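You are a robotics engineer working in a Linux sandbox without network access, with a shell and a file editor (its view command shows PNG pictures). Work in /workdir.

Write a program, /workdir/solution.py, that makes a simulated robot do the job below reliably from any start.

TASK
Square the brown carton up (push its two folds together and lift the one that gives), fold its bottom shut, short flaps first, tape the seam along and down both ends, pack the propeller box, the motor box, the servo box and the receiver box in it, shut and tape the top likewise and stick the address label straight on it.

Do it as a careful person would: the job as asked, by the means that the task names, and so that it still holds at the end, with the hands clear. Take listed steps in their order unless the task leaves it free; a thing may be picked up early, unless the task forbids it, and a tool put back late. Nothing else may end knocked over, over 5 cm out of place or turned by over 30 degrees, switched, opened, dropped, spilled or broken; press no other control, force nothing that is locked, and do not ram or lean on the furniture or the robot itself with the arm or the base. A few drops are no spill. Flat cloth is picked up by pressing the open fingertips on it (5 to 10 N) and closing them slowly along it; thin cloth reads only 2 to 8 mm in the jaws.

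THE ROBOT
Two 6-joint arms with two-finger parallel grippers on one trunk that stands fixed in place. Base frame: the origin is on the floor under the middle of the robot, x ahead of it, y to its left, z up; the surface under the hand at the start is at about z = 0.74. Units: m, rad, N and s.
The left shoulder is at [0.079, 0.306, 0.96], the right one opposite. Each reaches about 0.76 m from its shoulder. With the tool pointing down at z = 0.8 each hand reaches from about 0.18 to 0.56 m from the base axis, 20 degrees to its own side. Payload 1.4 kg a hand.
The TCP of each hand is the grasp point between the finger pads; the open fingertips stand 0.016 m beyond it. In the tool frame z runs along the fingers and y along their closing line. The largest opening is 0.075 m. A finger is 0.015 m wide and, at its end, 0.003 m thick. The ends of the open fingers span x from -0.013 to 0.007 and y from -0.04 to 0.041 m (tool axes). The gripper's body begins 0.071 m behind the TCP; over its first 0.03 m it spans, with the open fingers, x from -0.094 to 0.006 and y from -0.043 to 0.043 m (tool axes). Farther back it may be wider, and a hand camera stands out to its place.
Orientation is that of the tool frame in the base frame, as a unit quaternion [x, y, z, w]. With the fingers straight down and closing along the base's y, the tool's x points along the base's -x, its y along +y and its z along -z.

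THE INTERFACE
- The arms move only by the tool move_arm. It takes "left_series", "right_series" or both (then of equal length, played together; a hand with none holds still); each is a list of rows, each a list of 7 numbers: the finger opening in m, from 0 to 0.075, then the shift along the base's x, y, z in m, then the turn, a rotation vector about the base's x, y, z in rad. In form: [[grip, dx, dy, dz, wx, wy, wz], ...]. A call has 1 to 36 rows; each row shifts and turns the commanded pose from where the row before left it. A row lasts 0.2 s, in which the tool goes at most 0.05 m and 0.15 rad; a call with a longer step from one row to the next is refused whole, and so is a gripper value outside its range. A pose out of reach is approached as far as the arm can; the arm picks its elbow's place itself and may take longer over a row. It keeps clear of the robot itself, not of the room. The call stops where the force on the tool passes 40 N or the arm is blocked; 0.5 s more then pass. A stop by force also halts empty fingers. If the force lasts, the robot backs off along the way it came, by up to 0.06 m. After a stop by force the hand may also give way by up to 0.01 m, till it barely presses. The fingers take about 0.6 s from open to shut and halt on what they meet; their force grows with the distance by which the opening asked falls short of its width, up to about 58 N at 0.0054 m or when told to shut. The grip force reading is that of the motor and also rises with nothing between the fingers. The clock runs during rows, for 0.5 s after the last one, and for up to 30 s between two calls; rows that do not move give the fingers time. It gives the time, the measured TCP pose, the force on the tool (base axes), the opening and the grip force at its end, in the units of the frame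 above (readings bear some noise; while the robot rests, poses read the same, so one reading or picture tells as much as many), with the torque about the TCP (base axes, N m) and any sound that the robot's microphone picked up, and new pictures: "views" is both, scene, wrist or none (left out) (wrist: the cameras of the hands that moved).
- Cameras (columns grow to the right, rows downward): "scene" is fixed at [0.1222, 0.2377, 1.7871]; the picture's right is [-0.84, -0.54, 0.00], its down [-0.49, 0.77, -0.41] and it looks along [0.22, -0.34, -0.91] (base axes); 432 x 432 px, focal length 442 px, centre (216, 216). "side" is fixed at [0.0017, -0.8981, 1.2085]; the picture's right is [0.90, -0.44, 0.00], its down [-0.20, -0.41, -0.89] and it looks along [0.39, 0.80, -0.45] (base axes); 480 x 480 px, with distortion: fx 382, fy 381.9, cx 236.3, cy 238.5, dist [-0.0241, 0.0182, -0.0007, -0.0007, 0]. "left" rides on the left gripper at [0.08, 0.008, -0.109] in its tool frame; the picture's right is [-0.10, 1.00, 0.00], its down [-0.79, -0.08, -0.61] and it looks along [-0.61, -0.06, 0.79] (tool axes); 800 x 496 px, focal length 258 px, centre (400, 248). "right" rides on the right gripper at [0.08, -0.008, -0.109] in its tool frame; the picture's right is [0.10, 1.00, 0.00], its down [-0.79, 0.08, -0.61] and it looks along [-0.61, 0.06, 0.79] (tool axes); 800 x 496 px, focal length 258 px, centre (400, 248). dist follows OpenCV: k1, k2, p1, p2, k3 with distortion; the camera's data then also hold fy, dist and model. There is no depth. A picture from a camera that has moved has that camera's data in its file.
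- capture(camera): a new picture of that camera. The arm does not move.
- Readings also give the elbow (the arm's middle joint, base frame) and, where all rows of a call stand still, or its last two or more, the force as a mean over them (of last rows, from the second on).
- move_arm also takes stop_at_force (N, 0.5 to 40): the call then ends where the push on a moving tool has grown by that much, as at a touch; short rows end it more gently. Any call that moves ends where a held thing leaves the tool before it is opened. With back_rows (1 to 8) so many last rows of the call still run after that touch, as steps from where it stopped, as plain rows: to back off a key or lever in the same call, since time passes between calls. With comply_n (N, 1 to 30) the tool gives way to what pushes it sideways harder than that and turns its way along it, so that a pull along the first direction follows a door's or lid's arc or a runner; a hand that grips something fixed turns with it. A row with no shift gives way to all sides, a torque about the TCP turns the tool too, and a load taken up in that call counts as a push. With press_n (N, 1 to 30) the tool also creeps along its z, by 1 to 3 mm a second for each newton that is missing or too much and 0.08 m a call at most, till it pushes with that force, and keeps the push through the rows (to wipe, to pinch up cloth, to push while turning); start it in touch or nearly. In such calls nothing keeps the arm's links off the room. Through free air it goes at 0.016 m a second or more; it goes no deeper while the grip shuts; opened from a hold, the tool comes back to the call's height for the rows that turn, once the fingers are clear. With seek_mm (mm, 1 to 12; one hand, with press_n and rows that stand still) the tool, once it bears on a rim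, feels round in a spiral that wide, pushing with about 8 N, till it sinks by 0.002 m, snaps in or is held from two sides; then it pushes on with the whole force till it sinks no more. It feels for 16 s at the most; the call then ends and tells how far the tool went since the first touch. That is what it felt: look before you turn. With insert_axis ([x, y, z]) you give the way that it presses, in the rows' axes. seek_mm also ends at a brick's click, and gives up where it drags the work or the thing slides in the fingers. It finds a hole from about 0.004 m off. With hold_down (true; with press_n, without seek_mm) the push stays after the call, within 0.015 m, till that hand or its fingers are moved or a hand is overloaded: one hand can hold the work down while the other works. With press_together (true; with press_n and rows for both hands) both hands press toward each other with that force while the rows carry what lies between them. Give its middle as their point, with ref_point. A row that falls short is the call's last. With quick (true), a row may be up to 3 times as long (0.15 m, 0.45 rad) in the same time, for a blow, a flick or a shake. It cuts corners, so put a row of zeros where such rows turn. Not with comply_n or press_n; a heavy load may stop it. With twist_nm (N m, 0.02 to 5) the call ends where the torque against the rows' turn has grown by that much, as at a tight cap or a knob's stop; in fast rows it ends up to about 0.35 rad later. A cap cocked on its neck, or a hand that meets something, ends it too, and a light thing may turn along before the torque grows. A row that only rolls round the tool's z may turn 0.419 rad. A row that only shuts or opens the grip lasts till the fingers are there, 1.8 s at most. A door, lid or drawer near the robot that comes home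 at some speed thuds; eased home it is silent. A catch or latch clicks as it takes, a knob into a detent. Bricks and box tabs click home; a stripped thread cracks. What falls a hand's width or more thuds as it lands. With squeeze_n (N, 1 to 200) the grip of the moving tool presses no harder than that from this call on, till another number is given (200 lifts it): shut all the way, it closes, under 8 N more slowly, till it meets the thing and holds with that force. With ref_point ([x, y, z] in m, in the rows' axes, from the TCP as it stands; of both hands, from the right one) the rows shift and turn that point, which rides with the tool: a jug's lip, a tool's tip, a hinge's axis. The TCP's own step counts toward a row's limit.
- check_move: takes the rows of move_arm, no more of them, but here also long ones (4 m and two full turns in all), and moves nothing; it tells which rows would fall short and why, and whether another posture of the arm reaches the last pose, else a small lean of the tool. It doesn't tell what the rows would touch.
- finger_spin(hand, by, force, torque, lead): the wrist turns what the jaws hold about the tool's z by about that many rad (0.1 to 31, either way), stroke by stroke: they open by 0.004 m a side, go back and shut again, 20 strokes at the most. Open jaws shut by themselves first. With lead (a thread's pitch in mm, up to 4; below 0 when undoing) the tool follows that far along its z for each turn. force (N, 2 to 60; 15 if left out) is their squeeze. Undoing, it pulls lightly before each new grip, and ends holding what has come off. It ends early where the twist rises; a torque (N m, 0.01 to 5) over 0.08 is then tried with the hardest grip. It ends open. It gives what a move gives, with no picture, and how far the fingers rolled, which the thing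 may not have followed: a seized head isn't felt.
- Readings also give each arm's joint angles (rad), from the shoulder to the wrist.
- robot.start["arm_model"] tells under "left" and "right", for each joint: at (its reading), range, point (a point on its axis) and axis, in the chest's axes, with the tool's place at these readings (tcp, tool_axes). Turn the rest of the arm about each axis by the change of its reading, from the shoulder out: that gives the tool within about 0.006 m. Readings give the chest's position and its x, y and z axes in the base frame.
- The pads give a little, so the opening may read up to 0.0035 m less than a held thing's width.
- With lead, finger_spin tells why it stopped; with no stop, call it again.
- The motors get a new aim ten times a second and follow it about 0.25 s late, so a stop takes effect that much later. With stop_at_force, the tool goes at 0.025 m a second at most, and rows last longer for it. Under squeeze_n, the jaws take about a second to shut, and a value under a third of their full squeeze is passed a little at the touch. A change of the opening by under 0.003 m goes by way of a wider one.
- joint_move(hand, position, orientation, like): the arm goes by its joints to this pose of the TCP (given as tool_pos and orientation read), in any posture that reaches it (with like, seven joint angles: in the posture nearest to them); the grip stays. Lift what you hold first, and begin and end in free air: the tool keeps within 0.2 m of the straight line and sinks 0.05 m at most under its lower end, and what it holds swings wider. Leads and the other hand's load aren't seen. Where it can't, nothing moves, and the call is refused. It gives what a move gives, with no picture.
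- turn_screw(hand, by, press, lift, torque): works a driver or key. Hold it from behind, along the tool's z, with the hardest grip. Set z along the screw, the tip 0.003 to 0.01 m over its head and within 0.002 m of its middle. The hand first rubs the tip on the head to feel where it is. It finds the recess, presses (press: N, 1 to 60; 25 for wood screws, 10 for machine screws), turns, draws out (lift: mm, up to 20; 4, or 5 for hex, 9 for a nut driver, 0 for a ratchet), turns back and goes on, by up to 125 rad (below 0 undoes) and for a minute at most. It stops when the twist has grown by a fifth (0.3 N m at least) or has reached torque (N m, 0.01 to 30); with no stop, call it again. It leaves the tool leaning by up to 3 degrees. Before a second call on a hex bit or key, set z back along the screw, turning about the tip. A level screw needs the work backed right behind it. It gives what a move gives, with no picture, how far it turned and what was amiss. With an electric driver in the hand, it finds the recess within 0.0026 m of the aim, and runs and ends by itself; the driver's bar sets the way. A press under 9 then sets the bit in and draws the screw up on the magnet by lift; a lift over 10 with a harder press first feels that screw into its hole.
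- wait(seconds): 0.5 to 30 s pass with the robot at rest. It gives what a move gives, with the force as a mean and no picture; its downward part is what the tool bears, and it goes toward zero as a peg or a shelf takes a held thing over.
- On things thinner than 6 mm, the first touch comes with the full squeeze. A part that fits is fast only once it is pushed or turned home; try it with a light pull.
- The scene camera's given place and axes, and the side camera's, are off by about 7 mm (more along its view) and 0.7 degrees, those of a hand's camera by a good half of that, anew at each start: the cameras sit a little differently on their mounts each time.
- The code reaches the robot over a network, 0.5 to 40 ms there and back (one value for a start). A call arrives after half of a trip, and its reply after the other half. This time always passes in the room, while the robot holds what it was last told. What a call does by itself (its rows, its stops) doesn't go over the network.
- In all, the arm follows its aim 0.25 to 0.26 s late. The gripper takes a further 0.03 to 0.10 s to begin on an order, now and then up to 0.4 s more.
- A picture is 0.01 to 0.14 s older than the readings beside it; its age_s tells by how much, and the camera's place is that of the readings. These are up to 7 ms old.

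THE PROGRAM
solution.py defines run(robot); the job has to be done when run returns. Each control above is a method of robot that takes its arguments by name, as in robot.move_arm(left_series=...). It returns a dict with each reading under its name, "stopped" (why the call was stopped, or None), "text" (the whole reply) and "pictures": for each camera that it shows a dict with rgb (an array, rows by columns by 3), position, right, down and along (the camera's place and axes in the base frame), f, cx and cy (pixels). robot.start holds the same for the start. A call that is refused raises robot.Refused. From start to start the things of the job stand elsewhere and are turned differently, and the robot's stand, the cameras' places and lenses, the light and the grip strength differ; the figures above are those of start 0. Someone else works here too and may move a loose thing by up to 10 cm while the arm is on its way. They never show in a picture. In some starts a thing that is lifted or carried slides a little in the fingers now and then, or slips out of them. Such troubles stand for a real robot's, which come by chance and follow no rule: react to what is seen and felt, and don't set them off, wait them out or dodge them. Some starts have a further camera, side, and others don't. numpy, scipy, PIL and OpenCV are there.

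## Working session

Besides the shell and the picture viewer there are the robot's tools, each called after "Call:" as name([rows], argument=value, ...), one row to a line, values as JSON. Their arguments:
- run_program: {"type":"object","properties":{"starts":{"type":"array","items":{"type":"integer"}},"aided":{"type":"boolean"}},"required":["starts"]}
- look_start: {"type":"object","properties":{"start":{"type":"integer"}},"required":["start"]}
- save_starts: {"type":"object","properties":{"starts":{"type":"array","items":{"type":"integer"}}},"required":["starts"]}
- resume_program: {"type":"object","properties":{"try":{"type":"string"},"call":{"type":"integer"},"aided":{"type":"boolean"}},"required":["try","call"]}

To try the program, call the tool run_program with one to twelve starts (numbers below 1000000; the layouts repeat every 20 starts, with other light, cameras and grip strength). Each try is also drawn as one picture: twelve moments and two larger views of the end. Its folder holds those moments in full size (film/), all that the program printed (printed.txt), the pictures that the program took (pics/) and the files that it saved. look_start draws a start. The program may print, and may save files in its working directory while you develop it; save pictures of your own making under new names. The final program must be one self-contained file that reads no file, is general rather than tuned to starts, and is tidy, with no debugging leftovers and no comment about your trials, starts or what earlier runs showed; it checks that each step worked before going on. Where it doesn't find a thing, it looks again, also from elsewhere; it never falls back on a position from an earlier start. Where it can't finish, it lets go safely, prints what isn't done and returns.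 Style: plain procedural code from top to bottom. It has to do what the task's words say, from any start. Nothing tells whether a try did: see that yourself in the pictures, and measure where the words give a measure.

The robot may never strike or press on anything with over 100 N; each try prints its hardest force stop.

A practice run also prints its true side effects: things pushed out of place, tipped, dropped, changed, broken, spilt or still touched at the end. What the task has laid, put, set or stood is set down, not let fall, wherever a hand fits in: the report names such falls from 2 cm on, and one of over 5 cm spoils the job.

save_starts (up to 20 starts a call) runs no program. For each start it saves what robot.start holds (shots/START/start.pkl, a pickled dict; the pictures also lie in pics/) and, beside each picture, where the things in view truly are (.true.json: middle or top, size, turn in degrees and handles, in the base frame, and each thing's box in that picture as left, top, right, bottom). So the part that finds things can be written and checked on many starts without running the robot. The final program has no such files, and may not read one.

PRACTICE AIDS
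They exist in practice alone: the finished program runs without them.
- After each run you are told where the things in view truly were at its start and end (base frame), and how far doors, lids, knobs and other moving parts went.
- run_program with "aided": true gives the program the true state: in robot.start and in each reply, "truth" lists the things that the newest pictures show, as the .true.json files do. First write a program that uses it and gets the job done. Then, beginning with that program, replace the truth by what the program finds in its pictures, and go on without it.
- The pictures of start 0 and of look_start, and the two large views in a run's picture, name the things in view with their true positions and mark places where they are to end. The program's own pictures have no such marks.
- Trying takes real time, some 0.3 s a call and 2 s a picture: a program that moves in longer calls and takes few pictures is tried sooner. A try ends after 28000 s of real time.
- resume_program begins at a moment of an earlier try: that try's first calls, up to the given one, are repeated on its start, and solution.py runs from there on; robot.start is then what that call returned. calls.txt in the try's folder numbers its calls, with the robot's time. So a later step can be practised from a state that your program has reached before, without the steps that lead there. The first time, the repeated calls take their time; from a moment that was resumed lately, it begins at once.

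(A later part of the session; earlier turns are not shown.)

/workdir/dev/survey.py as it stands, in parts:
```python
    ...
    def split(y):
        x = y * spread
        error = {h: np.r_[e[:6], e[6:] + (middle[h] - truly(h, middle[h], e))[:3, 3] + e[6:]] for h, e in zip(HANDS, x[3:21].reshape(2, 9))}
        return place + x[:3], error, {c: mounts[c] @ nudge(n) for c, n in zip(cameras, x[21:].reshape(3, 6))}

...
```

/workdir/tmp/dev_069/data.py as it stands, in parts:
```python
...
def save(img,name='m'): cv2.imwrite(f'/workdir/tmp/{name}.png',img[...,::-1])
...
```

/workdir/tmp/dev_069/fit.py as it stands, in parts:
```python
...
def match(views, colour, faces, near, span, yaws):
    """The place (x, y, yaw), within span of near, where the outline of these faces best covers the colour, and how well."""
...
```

```bash
cd /workdir/dev; ./G 070_start50 664 686; ./G 070_start53 645 660; ./G 070_start47 695 712; grep -h "> grip" ../runs/070_*/log.txt | tr '\n' ' '
```

```text
#664 t=1175 take<fetch R e=-3,3,1 a=0 F=-0,0,1 g=75.0 
#665 t=1176 take<fetch R e=-2,1,1 a=0 F=-0,-1,2 g=21.8 
  > shut gun 0.0218
#666 t=1178 take<fetch R e=-5,1,-6 a=2 F=-0,0,-6 g=21.8 
#667 t=1186 travel<tape_on R e=-3,-2,-9 a=3 F=-0,-0,-2 g=21.8 
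#668 t=1187 travel<tape_on R e=-0,-4,-6 a=2 F=0,1,-2 g=21.8 
  > bare 0
#670 t=1191 travel<hover L e=-2,-0,-3 a=1 F=3,-2,-0 g=60.2 
#671 t=1192 settle<hover L e=-1,-1,-4 a=1 F=-1,-1,-1 g=60.2 
#672 t=1195 press_down<tape_on L e=22,-32,26 a=10 F=0,-1,15 g=59.9 
  > grip [-0.002  0.     0.006] 0.9649
#674 t=1196 roll<tape_on R e=-4,-0,-12 a=2 F=3,-3,-6 g=21.8 
  > roll (-0.1235, 0.056000000000000015, -90, 120, 0, 0.018) [-0.003 -0.153  0.056] [0.002 0.    0.   ]
#675 t=1197 roll<tape_on R e=-3,-0,-12 a=2 F=2,-3,-6 g=21.8 
  > roll (-0.1235, 0.056000000000000015, -90, 120, 0, 0.008) [ 0.    -0.143  0.056] [0.002 0.    0.   ]
#676 t=1199 roll<tape_on R e=20,-26,-2 a=15 F=6,-10,-6 g=21.8  !['rip, snap, rip']
  > roll (-0.1235, 0.056000000000000015, -90, 120, 8) [ 0.    -0.127  0.059] [0.002 0.    0.   ]
  > show tape starts mid 0.390 -0.152 0.052 yaw -62 tilt 90 BB=90 BT=90 FB=90 FT=90 LT=90 LW=88 RB=90 RT=90
#679 t=1200 roll<tape_on R e=20,-24,-3 a=16 F=4,-7,-8 g=21.8  !['snap, rip']
  > roll (-0.1235, 0.08800000000000001, -90, 120, 8) [ 0.002 -0.127  0.09 ] [0. 0. 0.]
#680 t=1202 roll<tape_on R e=18,-21,5 a=12 F=4,-6,-2 g=21.8  !['rip']
  > roll (-0.1235, 0.10200000000000001, -90, 112, 7) [ 0.004 -0.125  0.112] [-0.002  0.     0.   ]
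#681 t=1203 roll<tape_on R e=16,-19,5 a=11 F=3,-5,1 g=21.8 
  > roll (-0.1235, 0.10800000000000001, -90, 112, 7) [ 0.    -0.117  0.122] [-0.002  0.     0.   ]
#682 t=1203 roll<tape_on R e=-0,-3,-10 a=2 F=1,-1,-7 g=21.8 
  > roll (-0.1235, 0.11400000000000002, -90, 112, 7) [-0.023 -0.073  0.134] [0.012 0.    0.   ]
#683 t=1206 roll<tape_on R e=-6,3,-15 a=5 F=3,0,-4 g=21.8 
  > roll (-0.1035, 0.10800000000000001, 0, 100, 0, 0.004) [ 0.012 -0.1    0.129] [0.004 0.    0.   ]
#684 t=1208 roll<tape_on R e=6,2,18 a=4 F=4,-1,7 g=21.8 
  > roll (-0.0995, 0.10800000000000001, 0, 90, 9) [ 0.003 -0.097  0.118] [0.002 0.    0.   ]
#685 t=1210 roll<tape_on R e=11,1,25 a=6 F=2,-1,6 g=21.8  !['rip']
  > roll (-0.07, 0.10800000000000001, 0, 82, 9) [ 0.002 -0.072  0.117] [0.001 0.    0.   ]
#686 t=1212 roll<tape_on R e=10,3,27 a=6 F=3,-1,4 g=21.8  !['rip']
  > roll (-0.04, 0.10800000000000001, 0, 80, 9) [-0.001 -0.043  0.117] [0.002 0.    0.   ]
  > bare 0
#646 t=1147 travel<hover L e=-6,4,-5 a=3 F=3,-3,-0 g=60.5 
#647 t=1148 settle<hover L e=-3,2,-3 a=1 F=3,-2,0 g=60.5 
#648 t=1149 settle<hover L e=-2,2,-4 a=1 F=4,-2,-0 g=60.5 
#649 t=1152 press_down<tape_on L e=22,-30,25 a=9 F=-0,-0,10 g=60.1 
  > grip [-0.003 -0.001  0.005] 0.9661
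#651 t=1153 roll<tape_on R e=-3,-0,-12 a=2 F=3,-3,-5 g=21.7 
  > roll (-0.1235, 0.056000000000000015, -90, 120, 0, 0.018) [-0.003 -0.153  0.056] [0.002 0.    0.   ]
#652 t=1154 roll<tape_on R e=-3,-1,-12 a=2 F=3,-2,-6 g=21.7 
  > roll (-0.1235, 0.056000000000000015, -90, 120, 0, 0.008) [-0.001 -0.145  0.055] [0.002 0.    0.   ]
#653 t=1156 roll<tape_on R e=19,-26,-2 a=16 F=4,-9,-3 g=21.7  !['rip, snap, rip']
  > roll (-0.1235, 0.056000000000000015, -90, 120, 8) [-0.001 -0.13   0.057] [0.003 0.    0.   ]
  > show tape starts mid 0.389 -0.160 0.052 yaw -63 tilt 90 BT=90 FB=90 FT=90 LT=90 LW=88 RB=90 RT=90
#656 t=1157 roll<tape_on R e=19,-26,-3 a=16 F=4,-7,-7 g=21.7  !['snap, rip']
  > roll (-0.1235, 0.08800000000000001, -90, 120, 8) [ 0.001 -0.13   0.088] [0.002 0.    0.   ]
#657 t=1159 roll<tape_on R e=17,-22,5 a=12 F=6,-9,-1 g=21.8  !['rip']
  > roll (-0.1235, 0.10200000000000001, -90, 112, 7) [ 0.004 -0.124  0.114] [-0.  0.  0.]
#658 t=1159 roll<tape_on R e=10,-13,-1 a=7 F=0,-0,-4 g=21.8 
  > roll (-0.1235, 0.10800000000000001, -90, 112, 7) [-0.006 -0.1    0.124] [0.004 0.    0.   ]
#659 t=1162 roll<tape_on R e=-5,2,-10 a=4 F=3,-2,-3 g=21.7 
  > roll (-0.1035, 0.10800000000000001, 0, 100, 0, 0.004) [ 0.009 -0.104  0.132] [-0.002  0.     0.   ]
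#660 t=1164 roll<tape_on R e=6,1,18 a=4 F=3,-1,7 g=21.7 
  > roll (-0.0995, 0.10800000000000001, 0, 90, 9) [-0.002 -0.099  0.118] [-0.  0.  0.]
#695 t=1193 travel<hover L e=-6,6,-5 a=3 F=3,-3,1 g=60.1 
#696 t=1194 settle<hover L e=-2,4,-2 a=1 F=1,-0,-1 g=60.1 
#697 t=1195 settle<hover L e=-2,3,-2 a=1 F=3,-3,-0 g=60.1 
#698 t=1198 press_down<tape_on L e=23,-29,26 a=10 F=1,-0,14 g=59.7 
  > grip [-0.001 -0.001  0.003] 0.9672
#700 t=1199 roll<tape_on R e=-2,-0,-14 a=2 F=2,-2,-6 g=22.0 
  > roll (-0.1235, 0.056000000000000015, -90, 120, 0, 0.018) [-0.001 -0.152  0.054] [0.001 0.    0.   ]
#701 t=1200 roll<tape_on R e=-2,-2,-14 a=2 F=3,-2,-6 g=22.0 
  > roll (-0.1235, 0.056000000000000015, -90, 120, 0, 0.008) [-0.    -0.145  0.055] [0.001 0.    0.002]
#702 t=1202 roll<tape_on R e=21,-26,-3 a=16 F=3,-9,-4 g=22.0  !['rip']
  > roll (-0.1235, 0.056000000000000015, -90, 120, 8) [-0.001 -0.128  0.059] [0.001 0.    0.002]
  > show tape starts mid 0.391 -0.157 0.052 yaw -61 tilt 90 BT=90 FB=90 FT=90 LT=90 LW=88 RB=90 RT=90
#705 t=1204 roll<tape_on R e=21,-25,-4 a=16 F=4,-6,-6 g=22.1  !['rip']
  > roll (-0.1235, 0.08800000000000001, -90, 120, 8) [ 0.    -0.128  0.091] [0.001 0.    0.002]
#706 t=1205 roll<tape_on R e=18,-21,4 a=12 F=5,-8,-1 g=22.1  !['rip']
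  > roll (-0.1235, 0.10200000000000001, -90, 112, 7) [ 0.003 -0.123  0.114] [-0.001  0.     0.002]
#707 t=1206 roll<tape_on R e=16,-18,2 a=10 F=2,-1,-3 g=22.1 
  > roll (-0.1235, 0.10800000000000001, -90, 112, 7) [ 0.    -0.114  0.122] [-0.001  0.     0.002]
#708 t=1208 roll<tape_on R e=-5,3,-17 a=5 F=3,-2,-3 g=22.0 
  > roll (-0.1035, 0.10800000000000001, 0, 100, 0, 0.004) [ 0.001 -0.1    0.126] [-0.001  0.     0.   ]
#709 t=1210 roll<tape_on R e=6,1,17 a=4 F=1,-1,5 g=22.0  !['rip']
  > roll (-0.0995, 0.10800000000000001, 0, 90, 9) [-0.001 -0.096  0.118] [-0.001  0.     0.   ]
#710 t=1213 roll<tape_on R e=10,0,24 a=7 F=3,-1,7 g=22.0  !['rip']
  > roll (-0.07, 0.10800000000000001, 0, 82, 9) [-0.001 -0.072  0.117] [-0.001  0.     0.   ]
#711 t=1214 roll<tape_on R e=11,1,27 a=7 F=2,-0,5 g=22.0  !['rip']
  > roll (-0.04, 0.10800000000000001, 0, 80, 9) [-0.001 -0.044  0.117] [-0.  0.  0.]
#712 t=1216 let_up<tape_on L e=3,-3,1 a=1 F=-0,-0,-3 g=60.4 
  > grip [-0.002 -0.     0.005] 0.9649   > grip [-0.002  0.     0.005] 0.9649   > grip [ 0. -0.  0.] 0.96   > grip [-0.002 -0.     0.001] 0.9623   > grip [-0.    -0.    -0.001] 0.9615   > grip [-0.    -0.    -0.001] 0.9615   > grip [-0.001 -0.    -0.001] 0.9608   > grip [-0.    -0.001  0.003] 0.9677   > grip [-0.001 -0.001  0.002] 0.9661   > grip [-0.001 -0.001  0.003] 0.9672   > grip [-0.001 -0.     0.002] 0.9661   > grip [ 0. -0. -0.] 0.9649   > grip [-0.001  0.     0.005] 0.9649   > grip [-0.002  0.     0.006] 0.9649   > grip [-0.001 -0.     0.004] 0.9649   > grip [-0.003 -0.001  0.005] 0.9661   > grip [-0.001 -0.     0.004] 0.9655   > grip [ 0.001 -0.     0.004] 0.9649   > grip [ 0.001 -0.     0.004] 0.9643   > grip [0.001 0.    0.006] 0.9661   > grip [ 0.002 -0.     0.003] 0.9643   > grip [ 0.002 -0.001  0.   ] 0.9623   > grip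 [ 0.004 -0.001 -0.   ] 0.96   > grip [ 0.    -0.     0.005] 0.9649 
```

```bash
cd /workdir/dev; ./G 070_start50 707 735 | grep -v "roll\|release"; ls ../runs/070_start50/ | grep -E "p(67[0-9]|72[0-9]|73[0-9])"| tr '\n' ' '; ls ../runs/070_start53/ | grep -E "p(65[0-9]|69[0-9]|70[0-9])"| tr '\n' ' '; cat mont.py; ls ../runs/070_start50 | grep -v "^p[0-9]"
```

```text
#708 t=1263 travel<hover R e=-9,-1,-3 a=3 F=1,0,-3 g=21.8 
#709 t=1266 travel<hover R e=-9,-4,-4 a=4 F=-0,1,-2 g=21.8 
#710 t=1266 settle<hover R e=-12,-3,-6 a=4 F=0,-1,-3 g=21.8 
#711 t=1267 settle<hover R e=-12,-2,-7 a=4 F=-0,1,-4 g=21.8 
#719 t=1274 put<put_away R e=3,-2,1 a=1 F=1,-0,-2 g=51.8 
#720 t=1278 travel<see_carton L e=-4,4,-4 a=2 F=-2,-0,-1 g=0.0 
#721 t=1286 travel<see_carton R e=1,2,-2 a=2 F=-0,0,-2 g=51.8 
#722 t=1287 travel<see_carton R e=0,2,-1 a=1 F=0,1,-1 g=51.8 
#725 t=1291 travel<park L e=4,0,-1 a=1 F=2,1,2 g=0.0 
#726 t=1294 travel<park R e=-3,-2,4 a=1 F=-2,2,-2 g=51.8 
    guess 0.389 -0.155 yaw 27.6 sh 3 up [90 90 90 90] lo [90 90 90 90]  -> 0.395 -0.167 yaw 26.6 sh 3 up [90 90 90 90] lo [90 90 90 90]  0.84
    guess 0.389 -0.155 yaw 27.6 sh 3 up [56 54 87 87] lo [90 90 90 90]  -> 0.395 -0.167 yaw 26.6 sh 3 up [50 44 87 87] lo [90 90 90 90]  0.82
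  > carton 0.395 -0.167 yaw 26.6 sh 3 up [90 90 90 90] lo [90 90 90 90]  share 0.84 | TRUE mid 0.396 -0.164 0.052 yaw -63 tilt 90 BB=90 BT=90 FB=90 FT=90 LT=90 LW=88 RT=90
  > taped [0. 0. 1.] 1.0
  > taped [-0.448  0.894  0.   ] 1.0
  > taped [ 0.448 -0.894 -0.   ] None
#728 t=1300 travel<taped R e=-4,1,-2 a=3 F=-1,2,1 g=51.8 
#730 t=1306 travel<park R e=1,2,-2 a=2 F=1,-0,-1 g=51.8 
  > taped [ 0.448 -0.894 -0.   ] 1.0
#731 t=1307 <module><_run_code 
== MARK 11 stick the label on: call 731 t=1307 wall 1302 cpu 121
#732 t=1310 travel<find L e=-1,2,0 a=1 F=-4,-0,-2 g=0.0 
#734 t=1312 travel<park L e=4,-3,0 a=1 F=2,1,1 g=0.0 
  > spot label [ 0.627  0.135 -0.706] 1.11 0.96 [0.001 0.001 0.009] | err [-2. -0.] -0 z 0.075 age 0
  > pitch (0, 90)
p673_right.png p677_scene.png p678_side.png p723_left.png p724_right.png p727_scene.png p729_right.png p733_left.png p735_scene.png p739_scene.png p650_right.png p654_scene.png p655_side.png p701_left.png p702_right.png p705_scene.png p707_right.png """mont.py RUN cols width item...  item = number[:x0,y0,x1,y1] ; wrist pictures are turned by 180 degrees"""
import sys,glob
from PIL import Image, ImageDraw
run=sorted(glob.glob(f"/workdir/runs/*{sys.argv[1]}"))[-1] if "start" in sys.argv[1] else sorted(glob.glob(f"/workdir/runs/{int(sys.argv[1]):03d}_*"))[0] if sys.argv[1].isdigit() else sorted(glob.glob("/workdir/runs/*"))[-1]
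cols=int(sys.argv[2]); W=int(sys.argv[3]); ims=[]
items=sys.argv[4:]
if len(items)==1 and items[0].split(':')[0] in('scene','side','left','right','all'):
    cam,_,cr=items[0].partition(':')
    items=[f.split('/')[-1][:-4]+':'+cr for f in sorted(glob.glob(run+'/p[0-9]*.png')) if (cam=='all' or cam in f.split('/')[-1]) and 'p000' not in f]
for it in items:
    n,_,crop=it.partition(':')
    fs=sorted(glob.glob(f'{run}/p{int(n):03d}_*.png')) if n.isdigit() else sorted(glob.glob(f'{run}/pics/{n}*.png')+glob.glob(f'{run}/{n}*.png'))
    for f in fs:
        im=Image.open(f).convert('RGB')
        if im.width==800: im=im.rotate(180)
        if crop: im=im.crop([int(v) for v in crop.split(',')])
        im=im.resize((W,int(im.height*W/im.width)),Image.LANCZOS)
        ImageDraw.Draw(im).text((3,3),f.split('/')[-1][:-4],fill=(255,255,0)); ims.append(im)
ims=ims or [Image.new("RGB",(W,20))]
rows=[ims[i:i+cols] for i in range(0,len(ims),cols)]
M=Image.new('RGB',(W*cols,sum(max(i.height for i in r) for r in rows))); y=0
for r in rows:
    for k,i in enumerate(r): M.paste(i,(k*W,y))
    y+=max(i.height for i in r)
M.save('/workdir/tmp/m.png'); print(M.size)
calls.txt
film
film.png
log.pkl
log.txt
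pics
printed.txt
solution.py
```

```bash
cd /workdir/dev; python3 mont.py 070_start50 2 700 678:130,130,400,400 729:200,50,650,496; cp ../tmp/m.png ../tmp/a.png; python3 mont.py 070_start53 2 700 655:130,130,400,400 707:200,50,650,496; python3 -c "
from PIL import Image
a,b=Image.open('/workdir/tmp/a.png'),Image.open('/workdir/tmp/m.png'); m=Image.new('RGB',(a.width,a.height+b.height)); m.paste(a,(0,0)); m.paste(b,(0,a.height)); m.save('/workdir/tmp/m.png')"
```

```text
(1400, 700)
(1400, 700)
```

View /workdir/tmp/m.png

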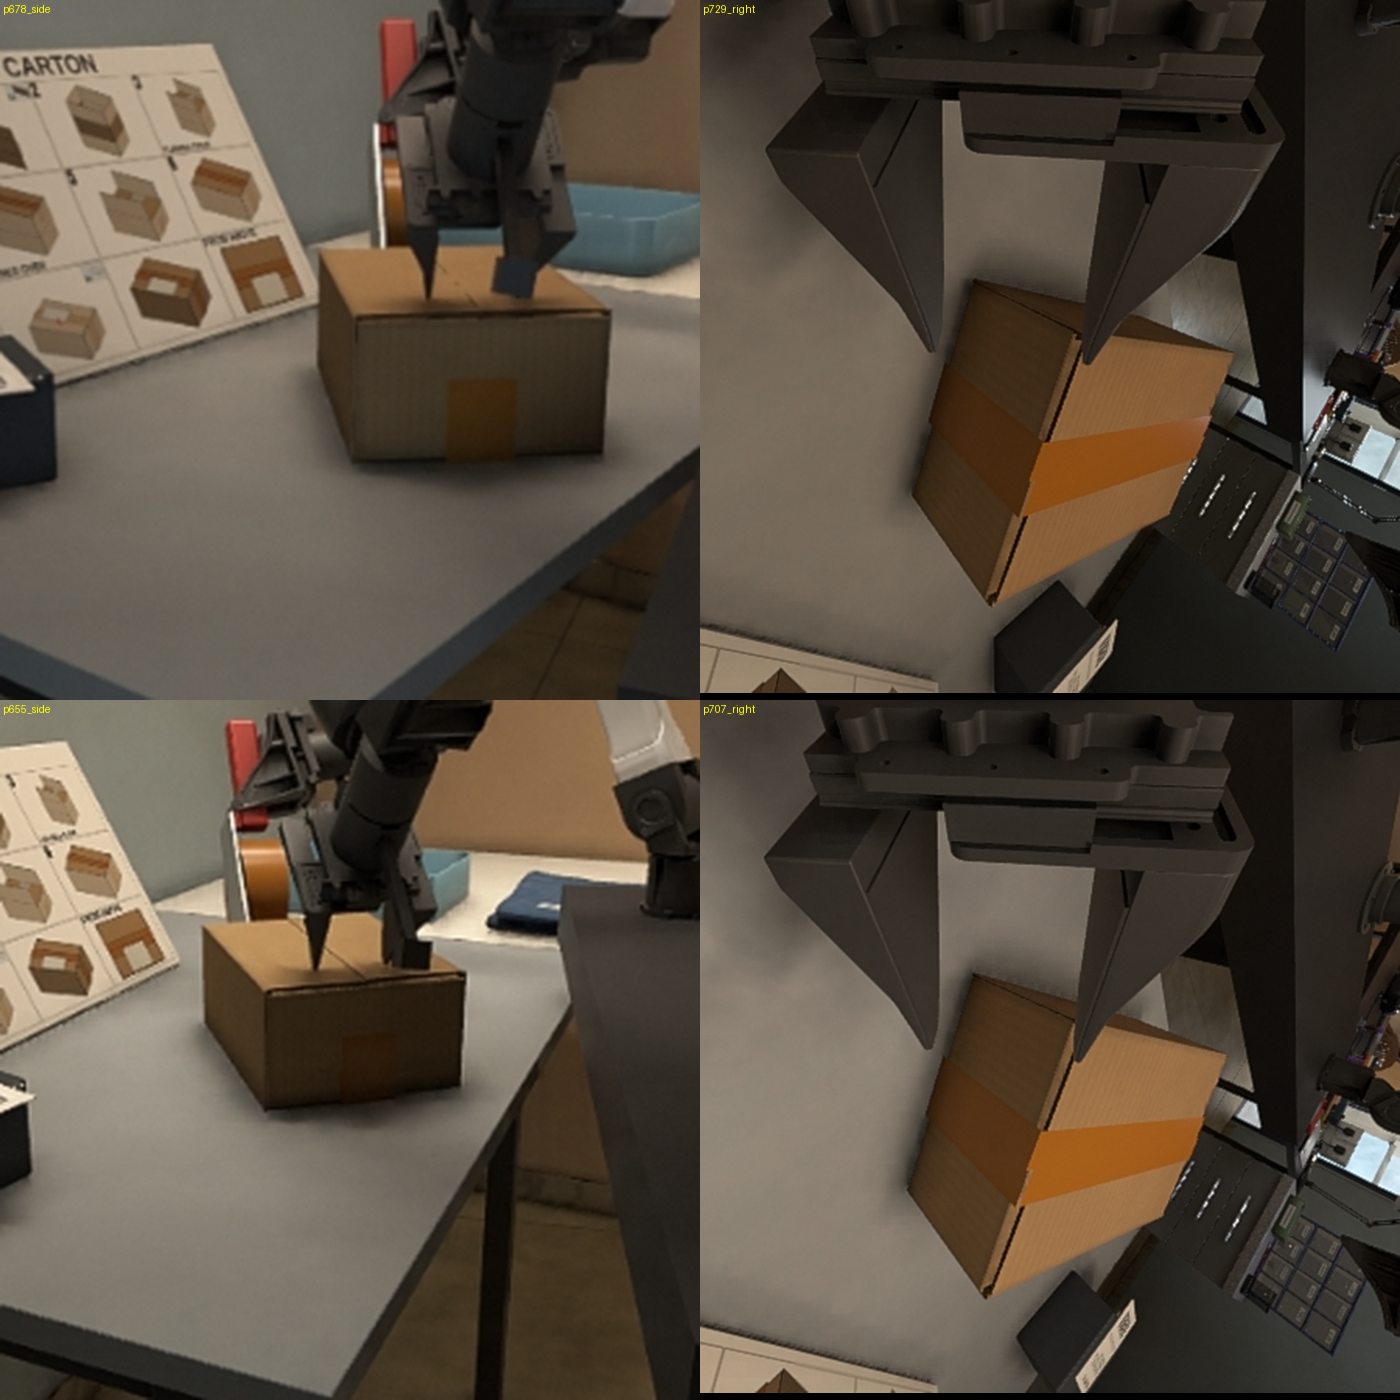

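```bash
cd /workdir/dev; grep -E "> label " ../runs/0{68,69,70}_*/log.txt | cut -c9-90; cat > /tmp/m2.py <<'E'
import re,glob
from PIL import Image
ims=[]
for r in ('070_start40','070_start47','070_start50','070_start53','070_start58','070_start59'):
    L=open(f'/workdir/runs/{r}/log.txt').read().split('\n')
    i=[k for k,l in enumerate(L) if 'show label above' in l][0]
    for l in L[i-2:i]:
        m=re.match(r'#(\d+) pic (\w+)',l)
        if m and 'dbg' not in l:
            f=f'/workdir/runs/{r}/p{int(m[1]):03d}_{m[2]}.png'; im=Image.open(f).convert('RGB')
            if m[2]=='scene': ims.append(im.crop((110,130,310,330)).resize((500,500),Image.LANCZOS))
ims=ims[:12]
M=Image.new('RGB',(1500,500*((len(ims)+2)//3)))
for k,i in enumerate(ims): M.paste(i,(k%3*500,k//3*500))
M.save('/workdir/tmp/m.png'); print(len(ims))
E
python3 /tmp/m2.py
```

```text
069_start14/log.txt:  > label [-0.005  0.005 -0.03 ] 0.9753
069_start26/log.txt:  > label [-0.006  0.001  0.002] 0.9747
070_start40/log.txt:  > label [-0.003  0.001 -0.013] 0.9767
070_start47/log.txt:  > label [-0.004  0.002  0.002] 0.9747
070_start50/log.txt:  > label [-0.004 -0.002 -0.011] 0.9765
070_start53/log.txt:  > label [0.    0.004 0.002] 0.9765
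070_start58/log.txt:  > label [-0.004 -0.001 -0.001] 0.978
070_start59/log.txt:  > label [-0.002  0.001 -0.015] 0.9765
6
```

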